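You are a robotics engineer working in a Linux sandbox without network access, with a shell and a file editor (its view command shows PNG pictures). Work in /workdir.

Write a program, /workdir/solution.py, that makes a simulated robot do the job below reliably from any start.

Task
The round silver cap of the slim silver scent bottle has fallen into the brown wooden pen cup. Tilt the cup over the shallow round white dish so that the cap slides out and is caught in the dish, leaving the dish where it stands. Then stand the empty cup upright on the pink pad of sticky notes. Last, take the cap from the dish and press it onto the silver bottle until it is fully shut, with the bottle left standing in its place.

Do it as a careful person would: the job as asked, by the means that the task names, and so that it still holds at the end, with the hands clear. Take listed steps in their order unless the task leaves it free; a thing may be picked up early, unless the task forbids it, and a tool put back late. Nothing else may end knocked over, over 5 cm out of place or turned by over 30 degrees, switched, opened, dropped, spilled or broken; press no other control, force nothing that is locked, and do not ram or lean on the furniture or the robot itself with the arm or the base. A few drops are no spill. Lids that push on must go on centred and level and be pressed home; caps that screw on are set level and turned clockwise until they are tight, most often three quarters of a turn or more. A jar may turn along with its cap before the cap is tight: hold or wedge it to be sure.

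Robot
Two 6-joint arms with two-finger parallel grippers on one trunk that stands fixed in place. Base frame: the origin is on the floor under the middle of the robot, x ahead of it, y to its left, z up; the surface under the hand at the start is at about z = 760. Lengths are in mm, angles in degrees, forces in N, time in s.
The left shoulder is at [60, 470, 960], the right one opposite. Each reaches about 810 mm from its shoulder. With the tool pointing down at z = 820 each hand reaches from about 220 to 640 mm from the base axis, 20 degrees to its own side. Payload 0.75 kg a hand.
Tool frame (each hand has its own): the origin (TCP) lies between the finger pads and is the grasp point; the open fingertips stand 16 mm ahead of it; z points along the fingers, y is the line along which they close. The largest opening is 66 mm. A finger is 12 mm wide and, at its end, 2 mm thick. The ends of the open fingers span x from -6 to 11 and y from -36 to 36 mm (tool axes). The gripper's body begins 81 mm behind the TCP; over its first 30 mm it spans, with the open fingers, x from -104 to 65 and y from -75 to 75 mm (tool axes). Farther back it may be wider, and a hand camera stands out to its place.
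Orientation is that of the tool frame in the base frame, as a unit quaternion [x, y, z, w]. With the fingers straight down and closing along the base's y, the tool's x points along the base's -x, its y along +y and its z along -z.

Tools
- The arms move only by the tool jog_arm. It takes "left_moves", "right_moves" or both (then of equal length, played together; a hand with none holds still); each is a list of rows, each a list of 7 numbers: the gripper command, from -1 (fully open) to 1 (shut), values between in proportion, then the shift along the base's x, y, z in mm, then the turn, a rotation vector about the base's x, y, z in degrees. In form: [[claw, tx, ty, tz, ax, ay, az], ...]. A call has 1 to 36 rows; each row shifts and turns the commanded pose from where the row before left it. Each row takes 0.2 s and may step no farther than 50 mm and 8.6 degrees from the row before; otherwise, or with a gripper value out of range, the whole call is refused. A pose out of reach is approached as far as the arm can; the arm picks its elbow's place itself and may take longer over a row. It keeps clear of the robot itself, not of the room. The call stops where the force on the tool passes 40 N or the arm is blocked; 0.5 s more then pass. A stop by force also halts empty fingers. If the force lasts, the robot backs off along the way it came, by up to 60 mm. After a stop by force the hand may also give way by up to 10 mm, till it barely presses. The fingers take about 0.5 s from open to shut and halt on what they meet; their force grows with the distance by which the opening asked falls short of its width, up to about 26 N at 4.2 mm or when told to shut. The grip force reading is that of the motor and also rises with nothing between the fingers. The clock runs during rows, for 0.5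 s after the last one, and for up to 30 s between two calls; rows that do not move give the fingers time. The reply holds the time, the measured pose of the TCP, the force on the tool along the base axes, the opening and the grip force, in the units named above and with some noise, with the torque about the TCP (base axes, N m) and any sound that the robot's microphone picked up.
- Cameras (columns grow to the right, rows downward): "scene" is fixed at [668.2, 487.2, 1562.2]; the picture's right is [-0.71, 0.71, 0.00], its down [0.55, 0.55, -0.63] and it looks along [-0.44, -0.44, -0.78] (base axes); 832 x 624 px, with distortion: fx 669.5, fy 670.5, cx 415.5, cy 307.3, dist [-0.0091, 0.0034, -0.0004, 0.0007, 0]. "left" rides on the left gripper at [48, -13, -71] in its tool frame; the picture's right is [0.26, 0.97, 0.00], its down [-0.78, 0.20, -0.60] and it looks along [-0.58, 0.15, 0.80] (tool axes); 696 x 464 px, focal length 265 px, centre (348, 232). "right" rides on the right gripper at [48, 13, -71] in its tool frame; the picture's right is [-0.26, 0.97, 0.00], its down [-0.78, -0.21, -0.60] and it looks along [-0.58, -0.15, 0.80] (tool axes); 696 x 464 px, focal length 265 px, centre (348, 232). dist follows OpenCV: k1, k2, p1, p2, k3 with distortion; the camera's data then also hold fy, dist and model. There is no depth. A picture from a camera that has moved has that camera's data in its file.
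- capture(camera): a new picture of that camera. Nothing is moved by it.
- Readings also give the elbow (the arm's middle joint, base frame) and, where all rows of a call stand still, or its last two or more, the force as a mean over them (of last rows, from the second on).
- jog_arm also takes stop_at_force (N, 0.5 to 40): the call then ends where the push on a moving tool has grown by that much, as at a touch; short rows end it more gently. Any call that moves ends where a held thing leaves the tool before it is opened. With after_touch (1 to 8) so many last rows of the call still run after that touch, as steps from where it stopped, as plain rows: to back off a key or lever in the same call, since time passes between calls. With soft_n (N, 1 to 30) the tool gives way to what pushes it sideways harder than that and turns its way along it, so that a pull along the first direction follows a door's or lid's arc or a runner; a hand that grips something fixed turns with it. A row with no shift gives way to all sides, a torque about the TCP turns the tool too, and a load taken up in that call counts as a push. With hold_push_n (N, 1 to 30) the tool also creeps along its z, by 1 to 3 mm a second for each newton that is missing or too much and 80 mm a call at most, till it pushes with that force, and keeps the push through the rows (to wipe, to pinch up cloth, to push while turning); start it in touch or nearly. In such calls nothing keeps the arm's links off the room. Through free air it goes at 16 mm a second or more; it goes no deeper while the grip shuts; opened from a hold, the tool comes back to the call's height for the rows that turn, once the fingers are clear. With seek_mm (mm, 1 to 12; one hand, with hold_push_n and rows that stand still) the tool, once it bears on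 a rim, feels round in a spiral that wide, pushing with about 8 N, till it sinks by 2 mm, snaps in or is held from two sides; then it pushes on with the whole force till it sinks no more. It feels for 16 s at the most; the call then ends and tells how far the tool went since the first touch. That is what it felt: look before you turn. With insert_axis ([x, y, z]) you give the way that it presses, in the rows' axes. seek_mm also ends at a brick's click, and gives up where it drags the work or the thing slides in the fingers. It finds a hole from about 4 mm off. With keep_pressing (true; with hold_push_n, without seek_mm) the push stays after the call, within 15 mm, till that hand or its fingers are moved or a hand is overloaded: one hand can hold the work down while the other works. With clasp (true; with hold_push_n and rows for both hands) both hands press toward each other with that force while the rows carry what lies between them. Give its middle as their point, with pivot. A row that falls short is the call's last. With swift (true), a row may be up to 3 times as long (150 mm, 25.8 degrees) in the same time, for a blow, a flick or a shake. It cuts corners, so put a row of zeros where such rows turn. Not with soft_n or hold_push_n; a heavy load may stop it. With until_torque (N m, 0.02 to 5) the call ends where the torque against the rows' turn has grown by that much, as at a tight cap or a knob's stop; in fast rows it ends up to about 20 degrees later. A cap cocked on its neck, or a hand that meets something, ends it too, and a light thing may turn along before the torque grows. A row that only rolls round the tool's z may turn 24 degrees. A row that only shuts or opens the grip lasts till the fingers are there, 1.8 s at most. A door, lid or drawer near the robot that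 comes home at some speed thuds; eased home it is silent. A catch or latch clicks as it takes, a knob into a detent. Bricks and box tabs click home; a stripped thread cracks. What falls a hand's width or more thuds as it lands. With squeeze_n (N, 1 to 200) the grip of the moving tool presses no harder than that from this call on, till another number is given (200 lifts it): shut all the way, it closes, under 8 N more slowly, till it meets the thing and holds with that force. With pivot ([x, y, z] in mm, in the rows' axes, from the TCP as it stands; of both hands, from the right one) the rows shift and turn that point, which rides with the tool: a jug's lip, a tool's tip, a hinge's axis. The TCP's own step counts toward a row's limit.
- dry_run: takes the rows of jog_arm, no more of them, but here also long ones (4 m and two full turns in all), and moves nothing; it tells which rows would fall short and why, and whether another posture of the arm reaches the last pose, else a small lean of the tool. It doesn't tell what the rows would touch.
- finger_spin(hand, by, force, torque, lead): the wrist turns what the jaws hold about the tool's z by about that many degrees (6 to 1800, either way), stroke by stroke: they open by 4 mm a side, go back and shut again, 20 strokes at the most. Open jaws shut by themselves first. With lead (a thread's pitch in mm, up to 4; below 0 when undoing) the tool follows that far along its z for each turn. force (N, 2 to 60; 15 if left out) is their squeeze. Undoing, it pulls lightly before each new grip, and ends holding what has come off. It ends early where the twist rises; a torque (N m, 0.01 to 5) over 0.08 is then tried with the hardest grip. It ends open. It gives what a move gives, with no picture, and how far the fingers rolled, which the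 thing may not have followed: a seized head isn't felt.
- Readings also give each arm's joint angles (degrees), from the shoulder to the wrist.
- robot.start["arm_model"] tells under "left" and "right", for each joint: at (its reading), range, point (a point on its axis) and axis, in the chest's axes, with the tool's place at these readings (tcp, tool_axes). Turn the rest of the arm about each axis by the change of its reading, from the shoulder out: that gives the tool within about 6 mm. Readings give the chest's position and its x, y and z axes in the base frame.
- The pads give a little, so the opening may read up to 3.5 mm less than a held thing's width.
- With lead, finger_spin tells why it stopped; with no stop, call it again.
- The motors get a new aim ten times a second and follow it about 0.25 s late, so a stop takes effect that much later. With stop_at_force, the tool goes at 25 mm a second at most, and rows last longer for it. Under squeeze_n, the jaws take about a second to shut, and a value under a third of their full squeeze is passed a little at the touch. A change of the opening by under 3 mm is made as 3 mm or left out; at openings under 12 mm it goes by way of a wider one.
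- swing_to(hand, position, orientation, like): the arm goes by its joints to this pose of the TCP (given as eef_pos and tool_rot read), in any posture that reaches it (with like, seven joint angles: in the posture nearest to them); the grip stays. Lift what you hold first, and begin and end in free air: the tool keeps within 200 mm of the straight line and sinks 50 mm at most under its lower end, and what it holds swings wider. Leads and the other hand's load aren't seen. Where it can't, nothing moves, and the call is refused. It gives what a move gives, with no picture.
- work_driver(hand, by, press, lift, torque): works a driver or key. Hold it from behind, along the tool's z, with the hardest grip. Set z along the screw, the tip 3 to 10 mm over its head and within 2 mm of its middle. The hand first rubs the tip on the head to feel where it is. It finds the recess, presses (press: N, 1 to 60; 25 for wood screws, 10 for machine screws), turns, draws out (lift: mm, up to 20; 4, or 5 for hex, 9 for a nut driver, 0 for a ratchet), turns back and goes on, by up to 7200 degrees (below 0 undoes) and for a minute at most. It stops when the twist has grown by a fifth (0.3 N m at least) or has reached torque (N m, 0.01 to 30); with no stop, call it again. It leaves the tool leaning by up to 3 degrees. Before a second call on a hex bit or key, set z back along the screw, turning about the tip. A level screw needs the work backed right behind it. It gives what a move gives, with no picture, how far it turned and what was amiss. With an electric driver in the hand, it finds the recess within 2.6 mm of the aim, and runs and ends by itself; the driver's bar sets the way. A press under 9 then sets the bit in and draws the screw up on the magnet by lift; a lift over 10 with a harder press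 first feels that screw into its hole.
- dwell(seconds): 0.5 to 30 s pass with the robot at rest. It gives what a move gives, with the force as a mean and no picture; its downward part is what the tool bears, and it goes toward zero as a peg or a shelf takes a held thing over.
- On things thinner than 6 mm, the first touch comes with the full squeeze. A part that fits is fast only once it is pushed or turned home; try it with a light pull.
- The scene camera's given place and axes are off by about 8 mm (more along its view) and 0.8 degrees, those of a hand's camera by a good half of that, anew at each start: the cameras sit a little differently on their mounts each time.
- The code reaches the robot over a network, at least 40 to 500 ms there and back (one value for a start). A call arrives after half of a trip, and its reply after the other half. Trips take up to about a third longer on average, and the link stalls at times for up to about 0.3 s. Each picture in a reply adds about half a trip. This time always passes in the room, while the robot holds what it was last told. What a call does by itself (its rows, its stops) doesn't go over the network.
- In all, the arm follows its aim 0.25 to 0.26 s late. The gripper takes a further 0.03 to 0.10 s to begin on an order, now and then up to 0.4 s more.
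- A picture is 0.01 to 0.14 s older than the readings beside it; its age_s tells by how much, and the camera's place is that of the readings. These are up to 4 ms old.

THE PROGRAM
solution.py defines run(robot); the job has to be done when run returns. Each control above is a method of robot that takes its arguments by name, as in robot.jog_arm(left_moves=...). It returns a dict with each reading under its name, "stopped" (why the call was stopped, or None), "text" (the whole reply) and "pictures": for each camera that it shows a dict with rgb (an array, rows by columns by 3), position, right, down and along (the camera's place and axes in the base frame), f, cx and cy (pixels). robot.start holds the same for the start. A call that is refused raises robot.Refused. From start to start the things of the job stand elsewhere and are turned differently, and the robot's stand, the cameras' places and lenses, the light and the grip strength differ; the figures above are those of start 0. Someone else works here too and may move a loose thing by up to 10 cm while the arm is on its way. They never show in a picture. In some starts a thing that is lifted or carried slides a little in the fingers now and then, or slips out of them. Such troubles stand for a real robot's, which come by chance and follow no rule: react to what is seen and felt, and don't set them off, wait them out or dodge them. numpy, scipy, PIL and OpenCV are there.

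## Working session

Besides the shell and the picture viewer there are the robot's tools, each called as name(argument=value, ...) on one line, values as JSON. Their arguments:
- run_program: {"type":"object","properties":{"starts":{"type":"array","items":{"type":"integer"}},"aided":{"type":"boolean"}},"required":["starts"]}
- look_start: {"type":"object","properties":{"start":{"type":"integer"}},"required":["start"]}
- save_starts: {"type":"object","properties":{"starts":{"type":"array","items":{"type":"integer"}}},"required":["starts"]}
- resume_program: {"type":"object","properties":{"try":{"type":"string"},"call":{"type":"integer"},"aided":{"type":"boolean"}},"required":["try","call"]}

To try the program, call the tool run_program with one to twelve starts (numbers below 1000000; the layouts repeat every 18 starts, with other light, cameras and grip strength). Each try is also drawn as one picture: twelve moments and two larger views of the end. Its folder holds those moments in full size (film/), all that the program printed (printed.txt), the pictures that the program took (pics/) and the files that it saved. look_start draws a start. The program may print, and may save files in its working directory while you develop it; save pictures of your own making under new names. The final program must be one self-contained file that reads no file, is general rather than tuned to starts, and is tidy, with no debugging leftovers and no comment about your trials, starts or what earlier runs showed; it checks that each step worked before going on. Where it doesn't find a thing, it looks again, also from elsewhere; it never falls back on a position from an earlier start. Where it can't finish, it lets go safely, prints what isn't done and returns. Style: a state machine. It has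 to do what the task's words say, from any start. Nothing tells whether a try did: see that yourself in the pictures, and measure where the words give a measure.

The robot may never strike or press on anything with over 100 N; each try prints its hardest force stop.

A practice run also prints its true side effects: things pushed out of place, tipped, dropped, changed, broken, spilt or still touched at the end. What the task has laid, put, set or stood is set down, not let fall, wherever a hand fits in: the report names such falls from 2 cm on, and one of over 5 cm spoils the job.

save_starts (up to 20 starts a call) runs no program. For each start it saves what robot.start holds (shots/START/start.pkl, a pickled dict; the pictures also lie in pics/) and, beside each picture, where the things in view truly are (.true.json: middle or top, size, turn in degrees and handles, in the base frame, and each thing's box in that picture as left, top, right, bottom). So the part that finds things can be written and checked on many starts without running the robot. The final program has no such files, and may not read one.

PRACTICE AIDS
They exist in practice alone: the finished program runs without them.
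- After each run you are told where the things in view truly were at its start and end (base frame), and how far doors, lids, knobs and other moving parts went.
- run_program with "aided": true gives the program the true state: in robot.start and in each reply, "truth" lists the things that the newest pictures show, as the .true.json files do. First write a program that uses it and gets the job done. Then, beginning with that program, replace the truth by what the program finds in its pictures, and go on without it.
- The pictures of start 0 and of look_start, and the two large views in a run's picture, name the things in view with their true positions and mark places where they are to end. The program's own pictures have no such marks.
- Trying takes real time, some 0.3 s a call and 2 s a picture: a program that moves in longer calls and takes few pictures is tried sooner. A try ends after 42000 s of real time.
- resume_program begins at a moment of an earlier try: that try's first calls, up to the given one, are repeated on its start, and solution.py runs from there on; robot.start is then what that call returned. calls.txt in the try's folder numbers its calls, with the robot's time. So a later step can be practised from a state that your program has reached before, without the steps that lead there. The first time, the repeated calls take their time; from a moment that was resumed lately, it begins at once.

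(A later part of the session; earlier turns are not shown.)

```bash
cd /workdir; cat src/g_find.py src/h_table.py; cat dev/h.py
```

```text
# ---------------------------------------------------------------- finding things

GOOD_FIT = {CUP: 0.6, DISH: 0.62, PAD: 0.5, BOTTLE: 0.5, CAP: 0.5, CAPPED: 0.42}
NAMES = {CUP: "cup", DISH: "dish", PAD: "pad", BOTTLE: "bottle", CAP: "cap", CAPPED: "bottle"}
CAP_GLITTER = 0.66


class Sighting:
    """A pose fitted to a picture, how well it fits, and how much of the outline was in sight."""

    def __init__(self, view, shape, frame):
        self.frame = frame
        self.fit, self.share = view.agreement(shape, frame)
        self.merit = self.fit * math.sqrt(self.share)


def standing(frame):
    """The same place and turn, upright on the table."""
    axes = align(frame[:3, 2], UP) @ frame[:3, :3]
    return pose((*frame[:2, 3], TABLE), axes)


def settled(cup):
    """How the cup comes to rest on the table: on its foot, or on its side."""
    if cup[2, 2] > 0.5:
        return standing(cup)
    return pose((*cup[:2, 3], TABLE + 24), aim(heading_of(cup[:3, 2]), LYING_LEAN - 90, 30))


def colour_fits(view, shape, frame):
    """Whether the thing has its own colour, judged against the table round about."""
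    inner = view.region(carry(frame, shape.middle + (shape.hull - shape.middle) * 0.75)) * view.free
    if not inner.any():
        return False
    red, green, blue = (np.median(view.image[inner > 0], 0) + 2) / view.white
    if shape is CUP:
        return red > 1.3 * green and green < 0.55
    if shape is PAD:
        return red > 1.14 * green and blue > 1.05 * green and green > 0.2
    return 0.88 < red / green < 1.2 and 0.88 < blue / green < 1.05 and green > (0.55 if shape is DISH else 0.3)


def turns_of(shape, step=15):
    return [about_z(angle) for angle in range(0, 360 // shape.sides, step)] if isinstance(shape, Prism) else [np.eye(3)]


def search(view, shape, near=None, middle_height=None, turns=None):
    """Sightings of a thing anywhere on the near part of the table, or round a place; best first."""
    level = TABLE + (middle_height or shape.middle[2])
    spacing = 56 if view.fixed else 36
    rows, columns = view.free.shape
    seeds = []
    for pixel in itertools.product(range(spacing // 2, columns, spacing), range(spacing // 2, rows, spacing)):
        place = view.at_height(np.array(pixel), level)
        margin = spacing * min(size(place - view.eye), 1200 if view.fixed else 400) / view.focal[0]
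        if on_work_area(place, margin) and (near is None or size(place[:2] - near[:2]) < 140 + margin):
            seeds += [pose(place - axes @ shape.middle, axes) for axes in turns or turns_of(shape)]
    found = []
    for seed in sweep(view, shape, seeds, spacing // 2 + 3, 200, 1.0):
        middle = carry(seed, shape.middle)
        seed = shifted(seed, view.at_height(view.pixels(middle), level) - middle)
        known = any(size(seed[:2, 3] - sighting.frame[:2, 3]) < 12 for sighting in found)
        if not known and on_work_area(seed[:3, 3]) and colour_fits(view, shape, seed):
            prior = Prior(seed, [12, 12, 3], 0.7) if view.fixed and not turns else Prior(seed, [15, 15, 8], 2.5)
            found.append(Sighting(view, shape, refine([view], shape, seed, prior, (4, 3, 2, 1.5))))
            if len(found) == 12:
                break
    return sorted(found, key=lambda sighting: -sighting.merit)


def on_work_area(place, margin=0.0):
    return 215 - margin < place[0] < 740 + margin and -400 - margin < place[1] < 700 + margin


def seeds_near(view, shape, prior, place, lean=0.0):
    """The expected pose, and the likeliest others within twice place mm of it, some of them leaning."""
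    middle = prior.centre(shape, prior.frame)
    distance = size(middle - view.eye)
    reach = int(np.clip(2 * place * view.focal[0] / distance, 6, 90))
    depths = np.linspace(-1.5 * place, 1.5 * place, 1 + 2 * int(1.5 * place / (0.03 * distance) + 0.5))
    seeds = [shifted(prior.frame, unit(middle - view.eye) * (depth - depths.mean())) for depth in depths]
    if shape is CUP:
        seeds += [seed @ pose(axes=about_z(angle)) for seed in seeds for angle in (-15, 15)]
    elif lean and shape in (BOTTLE, CAPPED):
        seeds += [turned(seed, turn(about_z(way)[:, 0] * lean), prior.centre(shape, seed))
                  for seed in seeds for way in range(0, 360, 60)]
    return [prior.frame, *sweep(view, shape, seeds, reach, 4)]


def track(view, shape, guess, place, tilt, pivot=None, kind=Sighting):
    """The best sighting near a guess that may be off by about place mm and tilt degrees."""
    if place > 8:
        priors = [Prior(shifted(guess, shift), 6, tilt, pivot) for shift in block((-75, 75), (-75, 75), (-15, 15), 15)
                  if size(shift * [1, 1, 1.3]) <= 2.2 * place]
        found = [kind(view, shape, refine([view], shape, seed, Prior(seed, 6, tilt, pivot)))
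                 for prior in priors for seed in seeds_near(view, shape, prior, 6, 2 * tilt)]
        best = max(found, key=lambda each: each.merit - 0.002 * size((each.frame - guess)[:3, 3] * [1, 1, 2]))
        return max(best, track(view, shape, best.frame, 4, 2, pivot, kind), key=lambda each: each.merit)
    prior = Prior(guess, place, tilt, pivot)
    found = [kind(view, shape, refine([view], shape, seed, prior)) for seed in seeds_near(view, shape, prior, place)]
    return max(found, key=lambda each: each.merit - 0.01 * size(prior.misfit(shape, each.frame)) ** 2)


def could_be_held(shape, frame):
    """Whether a pose in the tool's frame lies between the fingertips, and clear of the palm and the camera."""
    points = carry(inverse(frame), [(3, 0, 8), (0, 0, -72), (48, 0, -71)])
    pinch, palm, camera = shape.distance(points)
    highest = 80 if frame[2, 2] < 0 else 57
    return pinch < 4 and points[0, 2] < highest and min(palm, camera) > 0 and abs(carry(frame, UP * 25)[1]) < 7


def cup_cover(view, frame):
    """The brown that the cup's silhouette takes in, less what is not brown; near 1 at best."""
    return float((view.wood * view.region(carry(frame, CUP.hull), 4)).sum())


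class HeldSighting(Sighting):
    """A sighting between the fingers. The cup's colour counts as well as its edges;
    for the cap, the length of the edges that are in sight counts."""

    def __init__(self, view, shape, frame):
        super().__init__(view, shape, frame)
        if shape is CUP:
            cover = cup_cover(view, frame)
            self.merit, self.sure = self.fit * self.share ** 0.1 + 2 * cover, self.fit > 0.5 and self.fit + cover > 1.35
        else:
            in_sight = self.share * len(view.outline(shape, frame)[0])
            self.merit, self.sure = self.fit * math.sqrt(in_sight / 200), self.fit > 0.4


def best_hold(view, shape, tool, seeds):
    """The best sighting between the fingers that the seeds lead to, or None."""
    for _ in range(2):
        found = [HeldSighting(view, shape, refine([view], shape, seed, Prior(seed, 4, 4))) for seed in seeds]
        found = [each for each in found if each.share > 0.15 and could_be_held(shape, inverse(tool) @ each.frame)]
        found.sort(key=lambda each: 0.02 * abs(carry(inverse(tool) @ each.frame, UP * 25)[1]) - each.merit)
        seeds = [each.frame for each in found[:4]]
    return found[0] if found else None


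def slid_seeds(view, tool, shape, guesses):
    """The likeliest poses of a held thing that has slid and turned a little."""
    pinch = carry(tool, [3, 0, 6])
    seeds = [shifted(turned(guess, turn(tool[:3, 1] * angle), pinch), unit(pinch - view.eye) * depth)
             for guess in guesses for angle in range(-42, 43, 7) for depth in range(-12, 13, 4)]
    return [seed for seed in sweep(view, shape, seeds, 55, 200) if could_be_held(shape, inverse(tool) @ seed)][:30]


def swung_cup_seeds(view, tool):
    """The likeliest of all the poses that the cup can have between the fingers."""
    holds = [inverse(pose(np.array([offset, 0, height]) - aim(0, pitch) @ [3, 0, 6], aim(0, pitch)))
             for pitch in range(-60, 150, 5) for height in range(8, 80, 6) for offset in range(-20, 21, 5)]
    seeds = sorted((tool @ hold for hold in holds if could_be_held(CUP, hold)), key=lambda seed: -cup_cover(view, seed))
    return [refine([view], CUP, seed, Prior(seed, 4, 4), (24, 16, 12, 8)) for seed in seeds[:30]]


def follow_load(arm, view):
    """Measures anew how the held thing sits in the fingers, between which it may have slid and turned."""
    shape, tool, guess = arm.load.shape, arm.tool, arm.held
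    if arm.opening < shape.radius:
        raise Setback(f"the {NAMES[shape]} has slipped out of the fingers")
    seen, others = HeldSighting(view, shape, track(view, shape, guess, 2, 3).frame), []
    if seen.fit < arm.load.fit - 0.06:
        guesses = [guess]
        if shape is CAP and seen.fit < GOOD_FIT[CAP]:
            guesses.append(turned(guess, turn(tool[:3, 1] * 180), carry(guess, CAP.middle)))
        others.append(best_hold(view, shape, tool, slid_seeds(view, tool, shape, guesses)))
    if shape is CUP:
        whole = view.with_nothing_hidden()
        others.append(best_hold(whole, CUP, tool, swung_cup_seeds(whole, tool)))
    other = best_of(others)
    if other and other.merit > seen.merit + 0.03:
        seen = other
    note("load", seen, difference(arm.load.frame, inverse(tool) @ seen.frame), arm.opening)
    if seen.sure and could_be_held(shape, inverse(tool) @ seen.frame):
        arm.load = Load(shape, inverse(tool) @ seen.frame, seen.fit)
    elif shape is CUP:
        raise Setback("the cup is not made out in the fingers")


def resting(frame, dish):
    """The cap raised or lowered until it touches the dish, or the table that the dish stands on."""
    points = carry(inverse(dish) @ frame, CAP.hull)
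    radii = np.hypot(points[:, 0], points[:, 1])
    return shifted(frame, UP * (np.where(radii < DISH.radius, DISH.surface(radii), 0) - points[:, 2]).max())


def at_rest(frame, dish):
    """The nearest pose in which the cap stays put: on its side with both ends borne,
    or on one end, leaning inwards if it stands on the dish's slope."""
    middle, axis = carry(frame, CAP.middle), frame[:3, 2]
    inward = (dish[:3, 3] - middle) * [1, 1, 0]
    if abs(axis[2]) > 0.8:
        most = np.interp(size(inward), [8, 18, DISH.radius, DISH.radius + 1], [0, 0.4, 0.4, 0])
        rest = axis[2] * (UP + unit(inward) * np.clip(axis @ unit(inward) / axis[2], 0, most))
    else:
        level = unit(axis * [1, 1, 0])
        radii = np.array([size(level * end - inward) for end in (-17, 17)])
        foot, top = np.where(radii < DISH.radius, DISH.surface(radii + 2), 0)
        rest = level * 34 + UP * (top - foot)
    return resting(turned(frame, align(axis, rest), middle), dish)


def reversed_cap(frame):
    return turned(frame, turn(frame[:3, 0] * 180), carry(frame, CAP.middle))


def glitter_spot(view, dish, near, within):
    """The place round near where most of a cap-sized patch glitters, and that share of the patch."""
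    level = dish[2, 3] + 21
    steps = np.arange(-within, within + 1, 2.0)
    places = np.array([(near[0] + x, near[1] + y, level) for x in steps for y in steps if math.hypot(x, y) <= within])
    places = places[view.depths(places) > 40]
    places = places[view.shows(view.pixels(places))]
    if not len(places):
        return near, 0.0
    scale = view.focal[0] / view.depths(places).mean()
    columns, rows = view.pixels(places).round().astype(int).T
    core, wide = (cv2.GaussianBlur(view.glitter * view.free, (0, 0), width * scale)[rows, columns] for width in (5, 10))
    best = np.argmax(core + wide)
    return places[best], float(core[best])


def cap_cover(view, frame):
    """The glitter that the cap's silhouette takes in, less the smooth ground; near 1 at best.
    Its flat foot does not glitter, and is not expected to."""
    rings = carry(frame, CAP.hull).reshape(len(CAP.profile), -1, 3)
    inside = np.max([view.region(np.vstack(pair)) for pair in zip(rings, rings[1:])], 0) * view.free > 0
    gains = 2 * view.glitter[inside] - 1
    if carry(inverse(frame), view.eye)[2] < 0:
        gains = np.where(view.region(rings[0])[inside], np.maximum(gains, 0.4), gains)
    return float(gains.sum() * (view.depths(rings[3]).mean() / view.focal[0]) ** 2 / 760)


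class GlitteringSighting(Sighting):
    """A sighting of the cap against smooth ground, where the glitter counts as well as the edges."""

    def __init__(self, view, shape, frame):
        super().__init__(view, shape, frame)
        self.merit += cap_cover(view, frame)


def search_cap(view, dish, spot):
    """The best sighting of the cap at a spot, among the ways in which it can rest there."""
    reach = int(9 * view.focal[0] / view.depths(spot))

    def lowered(frame, depth=0.0):
        middle, rest = carry(frame, CAP.middle), at_rest(frame, dish)
        place = view.at_height(view.pixels(middle), carry(rest, CAP.middle)[2] + depth)
        return pose(place - rest[:3, :3] @ CAP.middle, rest[:3, :3])

    def fitted(seed):
        seen = GlitteringSighting(view, CAP, refine([view], CAP, seed, Prior(seed, [6, 6, 3], 7)))
        unrest = angle_between(seen.frame[:3, 2], at_rest(seen.frame, dish)[:3, 2])
        seen.merit -= 0.015 * max(0.0, unrest - 10) + 0.07 * (abs(seen.frame[2, 2]) > 0.8)
        return seen

    lies = [aim(heading, 0) for heading in range(0, 360, 10)]
    lies += [aim(heading_of(dish[:3, 3] - spot), pitch) for pitch in (-90, -73, 90, 107)]
    seeds = [lowered(pose(spot - axes @ CAP.middle, axes), depth) for axes in lies for depth in (-4, 0, 4)]
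    seeds = sorted(sweep(view, CAP, seeds, reach, 200, 1.2),
                   key=lambda seed: -view.agreement(CAP, seed)[0] - cap_cover(view, seed))[:20]
    seeds += [lowered(reversed_cap(seed)) for seed in seeds[:8]]
    found = sorted(map(fitted, seeds), key=lambda each: -each.merit)
    return best_of(found + [fitted(lowered(each.frame, depth)) for each in found[:3] for depth in (-5, 0, 5)])


# ---------------------------------------------------------------- what stands where

class Layout:
    """The places of the things that are not in a hand. The scene camera sees them all with much
    the same error, which is learnt whenever a hand camera measures one of them from close by."""
    CUP_LYING = [aim(heading, LYING_LEAN - 90, roll) for heading in range(0, 360, 15) for roll in (0, 30)]

    def __init__(self, rig):
        self.rig = rig
        self.places, self.doubted = {}, set()
        self.error, self.farthest = np.zeros(3), 400.0

    def __getitem__(self, shape):
        if shape not in self.places:
            raise Setback(f"the {NAMES[shape]} has not been found")
        return self.places[shape]

    def room(self, balls=(), without=None):
        self.farthest = max([self.farthest, *(frame[0, 3] for frame in self.places.values())])
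        return Room({shape: frame for shape, frame in self.places.items() if shape is not without},
                    self.farthest + 90, balls)

    def room_for(self, arm):
        other = self.rig.other(arm)
        return self.room(other.balls(other.joints))

    def correct(self, shift):
        self.error += shift
        self.places = {each: shifted(place, shift) for each, place in self.places.items()}

    def measured(self, shape, frame):
        """Takes in a close measurement of a thing that has not moved."""
        self.correct((frame[:3, 3] - self.places[shape][:3, 3]) * [1, 1, 0])

    def miss(self, shape):
        """Notes that a thing was not seen in its place, and gives the setback to raise."""
        self.doubted.add(shape)
        return Setback(f"the {NAMES[shape]} is not where it was")

    def scene(self):
        """A picture of the scene camera with the arms, and what they hold, masked out."""
        view = View(self.rig.picture("scene"))
        view.camera = shifted(view.camera, self.error)
        for arm in self.rig.arms:
            for part in arm.parts():
                view.hide(part, 8)
        return view

    def find(self, view, shape, near=None):
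        """Looks for a thing and notes its place. Gives whether it was found.
        A poorer fit will do if it is about where the thing was before."""
        sightings = search(view, shape, near)
        note("find", NAMES[shape], *sightings[:2])
        again = sightings and near is not None and size(sightings[0].frame[:2, 3] - near[:2]) < 50
        if sightings and sightings[0].merit > GOOD_FIT[shape] - 0.12 * again:
            self.places[shape] = standing(sightings[0].frame)
            return True
        if shape is CUP:
            sightings = search(view, CUP, near, 29.0, self.CUP_LYING)
            if sightings and sightings[0].merit > GOOD_FIT[CUP] - 0.1:
                self.places[CUP] = sightings[0].frame
                return True
        return False

    def recheck(self, view):
        """Follows things that were moved, and gives them."""
        moved = []
        for shape, before in list(self.places.items()):
            if view.agreement(shape, before)[1] < 0.5:
                continue
            seen = track(view, shape, before, 5, 0.7)
            across_sight = np.cross((seen.frame - before)[:3, 3], unit(before[:3, 3] - view.eye))
            if seen.fit > GOOD_FIT[shape] - 0.1 and size(across_sight) < 13:
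                continue
            if self.find(view, shape, before[:3, 3]) and size(self.places[shape][:2, 3] - before[:2, 3]) > 10:
                moved.append(shape)
        note("moved", [NAMES[shape] for shape in moved])
        return moved

    def strays(self, views, earlier):
        """Places that glitter in one of the views and did not in the earlier view
        of the same camera, away from the known things; likeliest first."""
        spots = np.array([block((x, x), (-400, 700), (TABLE + 13,) * 2, 4) for x in range(215, 740, 4)])
        gain = np.zeros(spots.shape[:2], np.float32)
        for view, before in zip(views, earlier):
            for shape, frame in self.places.items():
                view.hide(carry(frame, shape.hull), 3 if view.fixed else 14)
            new = view.glitter_at(spots, 0) - cv2.dilate(before.glitter_at(spots, 1), np.ones((3, 3), np.uint8))
            gain = np.maximum(gain, cv2.GaussianBlur(np.maximum(new, 0), (0, 0), 1.7))
        places = []
        while len(places) < 3:
            _, height, _, spot = cv2.minMaxLoc(gain)
            if height < 0.3:
                break
            cv2.circle(gain, spot, 12, 0.0, -1)
            places.append(spots[spot[::-1]])
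            note("stray", places[-1], height)
        return places
"""Harness: runs the Job with logging; truth is only printed, never used."""
import sys; sys.path.insert(0,'/workdir/dev')
from lib import *
import traceback
N=dict(cup='wooden pen cup',dish='trinket dish',pad='sticky notes',bottle='silver scent bottle',cap='silver bottle cap')
SHOW=dict(down='cup pad cap',cup='cup',load='*',pad='pad cup',stood='cup pad',moved='cup dish pad bottle cap',cap='cap',dish='dish',tilt='cup cap dish',glitter='cap dish',bottle='rel',cross='rel',hooked='rel',level='rel',capped='rel',push='rel',lift='rel')
def fmt(w):
    if isinstance(w,S.Sighting): return f'<{w.fit:.2f}/{w.share:.2f} {w.frame[:3,3].round(1)} h{heading_of(w.frame[:3,2]):.0f} t{angle_between(w.frame[:3,2],UP):.0f}>'
    if isinstance(w,S.Move): return f"{w.arm.name} {w.path[-1].round()} spare {w.spare:.0f} pitch {90-angle_between(w.end[:3,2],-UP):.0f} "+' '.join(f'{k}={getattr(w,k):.0f}' for k in('heading','lean','rest','opening') if hasattr(w,k))
    if isinstance(w,tuple): return ' '.join(map(fmt,w))
    if isinstance(w,(float,np.floating)): return f'{w:.2f}'
    if isinstance(w,np.ndarray): return str(w.round(1))
    return str(w)
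def start(robot,Job=None,first=None,peek=False):
    so=sys.stdout; dbg=open('dbg.txt','w',buffering=1); spy=Spy(robot); job=(Job or S.Job)(spy); trail=[]; aided='truth' in robot.start; k=[0]
    def tell(keys):
        T=spy.truth; out=[]
        for key in keys.split():
            if key=='*': key=S.NAMES[job.arm.load.shape]
            if key=='rel' and N['cap'] in T and N['bottle'] in T: c,b=T[N['cap']],T[N['bottle']]; out.append(f"{np.array(c['centre'])-b['centre']+[0,0,40]} t{c['tilt']} b{b['tilt']}")
            elif N.get(key) in T: out.append(f"{key} {T[N[key]]['centre']} t{T[N[key]].get('tilt')}")
        return ' '.join(out)
    def note(what,*w):
        if what=='state': spy.tag=w[0]; print('--',w[0],spy.calls,job.rig.readings['time'],file=dbg); return
        if what=='trail': trail.append('%.1f,%.1f,%.1f(%.0f)'%(*w[0],w[1],w[2])); return
        if what=='hooked': print('   ',*trail[-12:],file=dbg); trail.clear()
        if aided and peek:
            if what=='tilt' and w[0] in(90,130,153): job.rig.picture('scene')
            elif what=='tilt': return
            if what in('push','lift'):
                k[0]+=1
                if k[0]%4==0: job.arm.look()
        print(spy.calls,what,*map(fmt,w),'|',tell(SHOW.get(what,'')),file=dbg)
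    class Tee:
        def write(s,t):
            dbg.write(t)
            if t.startswith(('Setback','Giving','Not')): so.write(t[:110]+' ')
            if t.startswith('Done'): so.write('+')
        def flush(s): pass
    S.note=note; sys.stdout=Tee()
    if first: job.begin=types.MethodType(first,job)
    try: job.run()
    except Exception: traceback.print_exc(file=dbg); print(traceback.format_exc()[-300:],file=so)
    finally: sys.stdout=so
def run(robot):
    import experiments
    start(robot,experiments.BY_START.get(int(os.getcwd().split('start')[-1])) if 'start' in os.getcwd() else None)
```

```bash
cd /workdir/runs; ls | tail -12; ls 068_start504 068_start504/pics | head -100; sed -n 20,50p 068_start504/calls.txt | cut -c1-260
```

```text
068_start504
068_start505
068_start506
068_start507
068_start508
068_start509
068_start510
068_start511
069_start504
070_start504
071_start504
072_start504
068_start504:
calls.txt
film
film.png
pics
printed.txt
solution.py

068_start504/pics:
000_left.json
000_left.png
000_right.json
000_right.png
000_scene.json
000_scene.png
001_left.json
001_left.png
003_right.json
003_right.png
006_scene.json
006_scene.png
007_left.json
007_left.png
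008_right.json
008_right.png
012_scene.json
012_scene.png
013_left.json
013_left.png
016_left.json
016_left.png
018_left.json
018_left.png
020_left.json
020_left.png
025_left.json
025_left.png
028_left.json
028_left.png
033_scene.json
033_scene.png
036_left.json
036_left.png
037_scene.json
037_scene.png
038_left.json
038_left.png
042_left.json
042_left.png
046_left.json
046_left.png
058_scene.json
058_scene.png
066_scene.json
066_scene.png
067_scene.json
067_scene.png
068_scene.json
068_scene.png
069_scene.json
069_scene.png
070_scene.json
070_scene.png
071_scene.json
071_scene.png
072_scene.json
072_scene.png
073_scene.json
073_scene.png
074_scene.json
074_scene.png
075_scene.json
075_scene.png
20 35.6 s jog_arm
21 35.7 s capture
22 41.9 s jog_arm
23 42.0 s capture
24 46.0 s jog_arm
25 53.9 s jog_arm
26 54.9 s jog_arm
27 55.2 s capture
28 63.1 s jog_arm
29 63.2 s capture
30 64.3 s capture
31 64.6 s capture
32 70.0 s jog_arm
33 70.8 s jog_arm
34 70.9 s capture
35 73.0 s jog_arm
36 74.1 s jog_arm
37 74.9 s jog_arm
38 75.0 s capture
39 78.3 s jog_arm
40 80.1 s jog_arm
41 83.1 s jog_arm
42 88.2 s jog_arm
43 89.4 s swing_to
44 94.2 s jog_arm
45 95.5 s jog_arm
46 95.6 s capture
47 100.4 s jog_arm
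48 102.8 s jog_arm
49 107.1 s jog_arm
50 108.2 s swing_to
```

```bash
cd /workdir; cat dev/m3.py dev/lib.py dev/spy.py; cat src/c_vision.py
```

```text
from m1 import *
import h as H
d='/workdir/runs/068_start504'
S.note=lambda w,*a:print('  ',w,*map(H.fmt,a))
class Rb:
    start=dict(st); Refused=Exception
job=S.Job(Rb)
for a in job.rig.arms:
    T=a.forward(PARKED); Rb.start[a.name+'_eef_pos']=T[:3,3]; Rb.start[a.name+'_tool_rot']=Rotation.from_matrix(T[:3,:3]).as_quat(); Rb.start[a.name+'_joint angles']=np.insert(PARKED,2,0)
v=View(saved(d,'006_scene'))
for s in(CUP,DISH,PAD,BOTTLE): job.layout.find(v,s)
v=View(saved(d,'066_scene')); job.layout.find(v,CUP); cup=job.layout[CUP]; print(cup, heading_of(cup[:3,0]))
room=job.layout.room()
for arm in job.rig.arms:
  for side in range(6):
    for pitch,height in((35,40),):
        axes=aim(60*side,pitch); g=cup@pose(UP*height-axes@[3,0,4],axes); fr=cup_approach(g,cup[:3,2])
        P=[arm.postures(f,-20) for f in fr]
        print(arm.name,round(heading_of(g[:3,2])),[p[0].round() for p in (P[0],P[-1]) if p], {S_NAMES.get(k,k):round(x) for k,x in room.margins(arm,[p[0] for p in P],66,None,[CUP]).items() if x<15} if all(P) else None)
# hold
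v,tool=calib_view(d,'left'); F=Fingers(66.1)
seeds=[shifted(tool,k*unit(tool[:3,3]-v.eye)) for k in range(-24,25,2)]
best=max([refine([v],F,s,Prior(tool,5,.5)) for s in sweep(v,F,seeds,70,6)],key=lambda f:v.agreement(F,f)[0]); M=inverse(best)@tool; print(M[:3,3],v.agreement(F,best))
for n in('025','028','046'):
    v=View(saved(d,n+'_left')); tool=v.camera@inverse(REL['left']); v.camera=tool@M@inverse(tool)@v.camera
    s=best_hold(v,CUP,tool,swung_cup_seeds(v,tool)); L=inverse(s.frame)@tool
    print(n,s.fit,carry(L,[3,0,4]),'pitch',90-angle_between(L[:3,2],-UP),heading_of(L[:3,1]))
import sys,glob,pickle,json,types,time,os
import numpy as np, cv2
np.set_printoptions(suppress=True,linewidth=200,precision=2)
def source(): return ''.join(open(f).read() for f in sorted(glob.glob('/workdir/src/[a-z]_*.py')))
S=types.ModuleType('S'); exec(compile(source(),'src','exec'),S.__dict__); S.note=lambda *a:None
globals().update({k:v for k,v in S.__dict__.items() if not k.startswith('__')})
def rundir(run):
    r,_,s=str(run).partition('_'); return glob.glob(f'/workdir/runs/{int(r):03d}_'+(f'start{s}' if s else '*'))[0]
from spy import Spy,read_log
def load(run):
    d=rundir(run)
    return read_log(d+'/log.pks') if os.path.exists(d+'/log.pks') else pickle.load(open(d+'/log.pkl','rb'))
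def shot(s):
    d=pickle.load(open(f'/workdir/shots/{s}/start.pkl','rb'))
    return d,{t['name']:t for c in('left','right','scene') for t in json.load(open(f'/workdir/shots/{s}/pics/000_{c}.true.json'))['things']}
S_NAMES=S.NAMES if hasattr(S,'NAMES') else None
NAMES=dict(cup='wooden pen cup',dish='trinket dish',pad='sticky notes',bottle='silver scent bottle',cap='silver bottle cap')
def tpose(t): return pose([*t['centre'][:2],t['foot_top_z'][0]],about_z(t['yaw']))
def draw(view,items,at=None,z=3,w=400,h=400,text='',gamma=1):
    im=np.clip(255*(view.image[:,:,::-1]/255)**gamma,0,255).astype(np.uint8); im[view.free==0]//=2
    c=view.pixels(np.array(at,float)) if at is not None else np.array(im.shape[1::-1])/2
    o=np.array([w/2,h/2])-c*z; im=cv2.warpAffine(im,np.c_[np.eye(2)*z,o],(w,h),flags=cv2.INTER_CUBIC)
    for k,(sh,f) in enumerate(items):
        _,u,_=view.outline(sh,f)
        for a in u[view.shows(u)]: cv2.circle(im,tuple(((a*z+o)*16).astype(int)),14,[(0,255,0),(0,0,255),(255,128,0),(0,255,255)][k%4],-1,cv2.LINE_AA,4)
    cv2.putText(im,text,(4,16),0,.5,(0,255,255),1,cv2.LINE_AA); return im
def sheet(ims,cols,path='/workdir/tmp/m.png'):
    ims=list(ims)
    while len(ims)%cols: ims.append(np.zeros_like(ims[0]))
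    cv2.imwrite(path,np.vstack([np.hstack(ims[i:i+cols]) for i in range(0,len(ims),cols)]))
def tool_of(read,h): return pose(read[h+'_eef_pos'],Rotation.from_quat(read[h+'_tool_rot']).as_matrix())
def mount_of(start,h):
    v=View(start['pictures'][h]); T=tool_of(start,h); F=Fingers(start[h+'_gripper_width'])
    pr=Prior(T,5,.5); best=None
    for c in sweep(v,F,[shifted(T,d*unit(T[:3,3]-v.eye)) for d in(-10,-6,-3,0,3,6,10)],35,3):
        c=refine([v],F,c,pr); a=v.agreement(F,c)[0]
        if best is None or a>best[0]: best=(a,c)
    return T,best[1],best[0]
def hand_view(l,corr):
    h=l['cam']; T=tool_of(l['read'],h); v=View(l['pic']); v.camera=T@corr@inverse(T)@v.camera
    for w in Fingers(l['read'][h+'_gripper_width']).wedges: v.hide(carry(T,w))
    return v
"""Wraps the robot so that every call and picture is logged (development only)."""
import pickle,numpy as np,cv2,os
class Spy:
    def __init__(s,robot):
        s._r=robot; s.start=robot.start; s.Refused=robot.Refused; s.truth={}; s.tag=''; s.last=robot.start; s.n=0; s.calls=0; s.f=open('log.pks','wb'); s.g=open('moves.pks','wb'); s.note(robot.start)
        if 'left_eef_pos' in s.start:
            for c,p in s.start.get('pictures',{}).items(): s.dump(c,p,s.start)
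    def note(s,r):
        for t in r.get('truth') or []: s.truth[t['name']]=t
    def dump(s,c,p,r):
        q=dict(p); q['rgb']=cv2.imencode('.png',np.asarray(p['rgb']),[cv2.IMWRITE_PNG_COMPRESSION,1])[1]
        pickle.dump(dict(tag=s.tag,cam=c,pic=q,truth=r.get('truth'),call=s.calls,read={k:v for k,v in s.last.items() if k not in('pictures','truth','text')}),s.f); s.f.flush(); s.n+=1
    def __getattr__(s,name):
        def f(**kw):
            try: r=getattr(s._r,name)(**kw)
            except s.Refused as e:
                print('   [REFUSED',name,e,np.round(kw.get('like',0),1),']'); raise
            s.note(r); s.calls+=1
            if name=='capture': s.dump(kw['camera'],r['pictures'][kw['camera']],r)
            elif 'left_eef_pos' in r:
                s.last=r; pickle.dump(dict(call=s.calls,tag=s.tag,name=name,kw=kw,read={k:v for k,v in r.items() if k not in('pictures','truth','text')}),s.g); s.g.flush()
            snd=[l for l in r['text'].split('\n') if any(w in l.lower() for w in('sound','heard','click','thud','microph'))]
            if snd or r.get('stopped'): print('   [call',s.calls,name,r.get('stopped'),snd,']')
            return r
        return f
def read_log(path):
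    out=[]
    with open(path,'rb') as f:
        while True:
            try: l=pickle.load(f)
            except Exception: break
            l['pic']['rgb']=cv2.imdecode(l['pic']['rgb'],1); out.append(l)
    return out
# ---------------------------------------------------------------- fitting shapes to pictures

class View:
    """A picture, the pose of its camera, and the pixels that nothing known hides."""

    def __init__(self, picture, camera=None):
        if camera is None:
            axes = np.c_[picture["right"], picture["down"], picture["along"]]
            camera = pose(picture["position"], Rotation.from_matrix(axes).as_matrix())
        self.camera = camera
        self.focal = np.array([picture["f"], picture.get("fy", picture["f"])])
        self.centre = np.array([picture["cx"], picture["cy"]]) - 0.5
        self.distortion = picture.get("dist")
        self.fixed = self.distortion is not None
        self.image = cv2.GaussianBlur(np.asarray(picture["rgb"], np.float32), (0, 0), 0.8)
        self.inside = np.pad(np.ones(np.subtract(self.image.shape[:2], 6), np.uint8), 3)
        self.free = self.inside.copy()
        dx, dy = (cv2.Sobel(self.image, cv2.CV_32F, *order) / 8 for order in ((1, 0), (0, 1)))
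        self.tensor = np.dstack([(dx * dx - dy * dy).sum(2), 2 * (dx * dy).sum(2), (dx * dx + dy * dy).sum(2)])
        self.grain = 3 * float(np.percentile(self.tensor[..., 2], 35)) + 2.0
        self.fields = {}

    def white(self):
        """The colour of the table, which fills most of the strip in front of the robot."""
        strip = block((280, 520), (-250, 450), (TABLE, TABLE))
        pixels = self.pixels(strip[self.depths(strip) > 40])
        columns, rows = pixels[self.shows(pixels)].round().astype(int).T
        return np.median(self.image[rows, columns] if len(rows) > 20 else self.image.reshape(-1, 3), 0) + 2

    def glitter(self):
        """Near 1 where the picture has fine detail, as on polished metal, and near 0 where it is smooth."""
        detail = np.log(self.image + 12)
        detail -= cv2.GaussianBlur(detail, (0, 0), 2.5)
        energy = sum(cv2.Sobel(detail, cv2.CV_32F, *order) ** 2 for order in ((1, 0), (0, 1))).sum(2)
        return cv2.GaussianBlur(energy / (energy + 20 * np.percentile(energy[self.free > 0], 25)), (0, 0), 1.0)

    def wood(self):
        """Every fourth pixel's share of all that is brown; below 0 where it is plainly not brown."""
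        red, rest = self.image[::4, ::4, 0], self.image[::4, ::4, 1:].max(2)
        brown = np.clip((red - 1.35 * rest) / (0.1 * (red + rest) + 3), -1, 1)
        return brown / (np.maximum(brown, 0).sum() + 1)

    @property
    def eye(self):
        return self.camera[:3, 3]

    def depths(self, points):
        return (points - self.eye) @ self.camera[:3, 2]

    def pixels(self, points):
        local = (np.asarray(points, float) - self.eye) @ self.camera[:3, :3]
        flat = local[..., :2] / np.maximum(local[..., 2:], 2.0)
        if self.distortion is not None:
            k1, k2, p1, p2, k3 = self.distortion
            x, y = np.clip(flat[..., 0], -2, 2), np.clip(flat[..., 1], -2, 2)
            r2 = x * x + y * y
            gain = 1 + r2 * (k1 + r2 * (k2 + r2 * k3))
            flat = np.stack([x * gain + 2 * p1 * x * y + p2 * (r2 + 2 * x * x),
                             y * gain + p1 * (r2 + 2 * y * y) + 2 * p2 * x * y], -1)
        return self.centre + self.focal * flat

    def ray(self, pixel):
        return unit(self.camera[:3, :3] @ np.r_[(pixel - self.centre) / self.focal, 1])

    def at_height(self, pixel, height):
        ray = self.ray(pixel)
        return self.eye + ray * (height - self.eye[2]) / min(ray[2], -1e-3)

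    def region(self, points, stride=1):
        """The pixels within the convex hull of the points."""
        mask = np.zeros(self.free[::stride, ::stride].shape, np.uint8)
        corners = (np.clip(self.pixels(points), -8000, 8000) / stride).round().astype(np.int32)
        return cv2.fillConvexPoly(mask, cv2.convexHull(corners), 1)

    def hide(self, points, margin=3):
        self.free[cv2.dilate(self.region(points), np.ones((2 * margin + 1,) * 2, np.uint8)) > 0] = 0
        self.fields = {}

    def with_nothing_hidden(self):
        view = copy.copy(self)
        view.free, view.fields = self.inside, {}
        return view

    def shows(self, pixels):
        rows, columns = self.free.shape
        column, row = pixels[:, 0].round().clip(0, columns - 1), pixels[:, 1].round().clip(0, rows - 1)
        return self.free[row.astype(int), column.astype(int)] > 0

    def glitter_at(self, grid, unseen):
        """The glitter at a grid of places; those out of sight get the value unseen."""
        glitter = np.where(self.free, self.glitter, unseen).astype(np.float32)
        return cv2.remap(glitter, self.pixels(grid).astype(np.float32), None, cv2.INTER_LINEAR, borderValue=unseen)

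    def field(self, blur):
        """Edge directions as doubled angles, near unit length on clear edges of any contrast."""
        if blur not in self.fields:
            energy = cv2.GaussianBlur(self.tensor[..., 2], (0, 0), 2.0)
            field = self.tensor[..., :2] / (0.5 * (self.tensor[..., 2] + energy) + self.grain)[..., None]
            field *= self.free[..., None]
            self.fields[blur] = cv2.GaussianBlur(field, (0, 0), blur) if blur else field
        return self.fields[blur]

    def outline(self, shape, frame):
        """The shape's edge points, their pixels, and their normals in the picture."""
        points, tangents = shape.outline(carry(inverse(frame), self.eye))
        points, tangents = carry(frame, points), tangents @ frame[:3, :3].T
        ahead = self.depths(points) > 15
        points, tangents = points[ahead], tangents[ahead]
        pixels = self.pixels(points)
        along = self.pixels(points + 0.2 * tangents) - pixels
        along /= np.linalg.norm(along, axis=1)[:, None] + 1e-9
        return points, pixels, np.c_[along[:, 1], -along[:, 0]]

    def nearest_edges(self, pixels, normals, reach):
        """How far along each normal the most likely edge lies, and a weight for it."""
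        offsets = np.arange(-reach - 1, reach + 1.01, 0.5)
        lines = pixels[:, None] + normals[:, None] * offsets[None, :, None]
        sideways = np.c_[-normals[:, 1], normals[:, 0]][:, None]
        profile = sum(cv2.remap(self.image, (lines + k * sideways).astype(np.float32), None, cv2.INTER_CUBIC,
                                borderMode=cv2.BORDER_REPLICATE) for k in (-1.3, 0, 1.3)) / 3
        slope = np.linalg.norm(profile[:, 2:] - profile[:, :-2], axis=2)
        before, here, after = slope[:, :-2], slope[:, 1:-1], slope[:, 2:]
        offsets = offsets[2:-2]
        merit = np.sqrt(here) * ((here > before) & (here >= after)) * np.exp(-1.1 * (offsets / reach) ** 2)
        best = np.arange(len(pixels)), merit.argmax(1)
        a, b, c = before[best], here[best], after[best]
        found = merit[best] > 0
        distance = offsets[best[1]] + found * 0.25 * (a - c) / np.minimum(a - 2 * b + c, -1e-6)
        return distance, found * b * b / (b * b + 4 * self.grain)

    def agreement(self, shape, frame, blur=0):
        """How well the picture's edges follow the outline (about 0 to 1), and the share in sight."""
        _, pixels, normals = self.outline(shape, frame)
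        seen = self.shows(pixels)
        if seen.sum() < 12:
            return 0.0, 0.0
        sampled = cv2.remap(self.field(blur), pixels[seen][None].astype(np.float32), None, cv2.INTER_LINEAR)[0]
        return float((sampled * doubled(normals[seen])).sum(1).mean()), float(seen.mean())


def doubled(normals):
    return np.c_[normals[:, 0] ** 2 - normals[:, 1] ** 2, 2 * normals[:, 0] * normals[:, 1]]


def sweep(view, shape, seeds, reach, keep, blur=1.5):
    """Slides each seed's outline over the picture by up to reach pixels; gives the best poses."""
    field = np.pad(view.field(blur), ((2 * reach,) * 2, (2 * reach,) * 2, (0, 0)))
    width = 2 * reach + 1
    peaks = []
    for seed in seeds:
        _, pixels, normals = view.outline(shape, seed)
        corners = pixels.round().astype(int) + reach
        inside = ((corners >= 0) & (corners + width <= field.shape[1::-1])).all(1)
        if inside.sum() < 12:
            continue
        stride = 1 + inside.sum() // 130
        corners, weights = corners[inside][::stride], doubled(normals[inside][::stride]).astype(np.float32)
        total = np.zeros((width, width), np.float32)
        for (x, y), weight in zip(corners, weights):
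            total += cv2.transform(field[y:y + width, x:x + width], weight[None])
        total *= stride / len(pixels)
        middle = carry(seed, shape.middle)
        for _ in range(2):
            _, score, _, spot = cv2.minMaxLoc(total)
            ray = view.ray(view.pixels(middle) + np.array(spot) - reach)
            peaks.append((score, shifted(seed, view.eye + ray * size(middle - view.eye) - middle)))
            cv2.circle(total, spot, 6, -1.0, -1)
    return [frame for _, frame in sorted(peaks, key=lambda peak: -peak[0])[:keep]]


class Prior:
    """Where a shape is expected, with the spreads of its place and of its lean. The place is that of
    the pivot, a point in the shape's frame, or else that of its middle."""

    def __init__(self, frame, place, tilt, pivot=None):
        self.frame, self.pivot = frame, pivot
        self.weights = np.diag(1 / np.r_[np.broadcast_to(place, 3), np.broadcast_to(tilt, 3)])

    def centre(self, shape, frame):
        return carry(frame, shape.middle if self.pivot is None else self.pivot)

    def misfit(self, shape, frame):
        """The weighted departure of a pose; a turn about the shape's own axis does not count."""
        lean = turn_vector(align(self.frame[:3, 2], frame[:3, 2]))
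        return self.weights @ np.r_[self.centre(shape, frame) - self.centre(shape, self.frame), lean]


def refine(views, shape, frame, prior, reaches=(5, 4, 3, 2, 2, 1.5)):
    """Moves a pose until the shape's outline lies on the edges of all views."""
    for reach in reaches:
        middle = prior.centre(shape, frame)
        rows, gaps, weights = [np.zeros((0, 6))], [[]], [[]]
        for view in views:
            points, pixels, normals = view.outline(shape, frame)
            seen = view.shows(pixels)
            if seen.sum() < 8:
                continue
            points, pixels, normals = points[seen], pixels[seen], normals[seen]
            gap, weight = view.nearest_edges(pixels, normals, reach)
            slope = np.stack([((view.pixels(points + step) - pixels) * normals).sum(1) * 10
                              for step in np.eye(3) / 10], 1)
            rows.append(np.c_[slope, np.radians(np.cross(points - middle, slope))])
            gaps.append(gap)
            weights.append(weight)
        rows, gaps, weights = np.vstack(rows), np.concatenate(gaps), np.concatenate(weights)
        spin = np.r_[0, 0, 0, frame[:3, 2]]
        springs = prior.weights @ (np.eye(6) - np.outer(spin, spin))
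        pull = springs.T @ prior.misfit(shape, frame)
        stiffness = springs.T @ springs + np.outer(spin, spin) * (0.03 if isinstance(shape, Prism) else 100)
        step = np.zeros(6)
        for scale in (1.0, 0.5, 0.3, 0.25):
            trust = weights / (1 + ((gaps - rows @ step) / (scale * reach)) ** 2) / (0.5 * reach) ** 2
            step = np.linalg.solve(rows.T @ (rows * trust[:, None]) + stiffness, rows.T @ (trust * gaps) - pull)
        frame = shifted(turned(frame, turn(step[3:]), middle), step[:3])
    return frame
```

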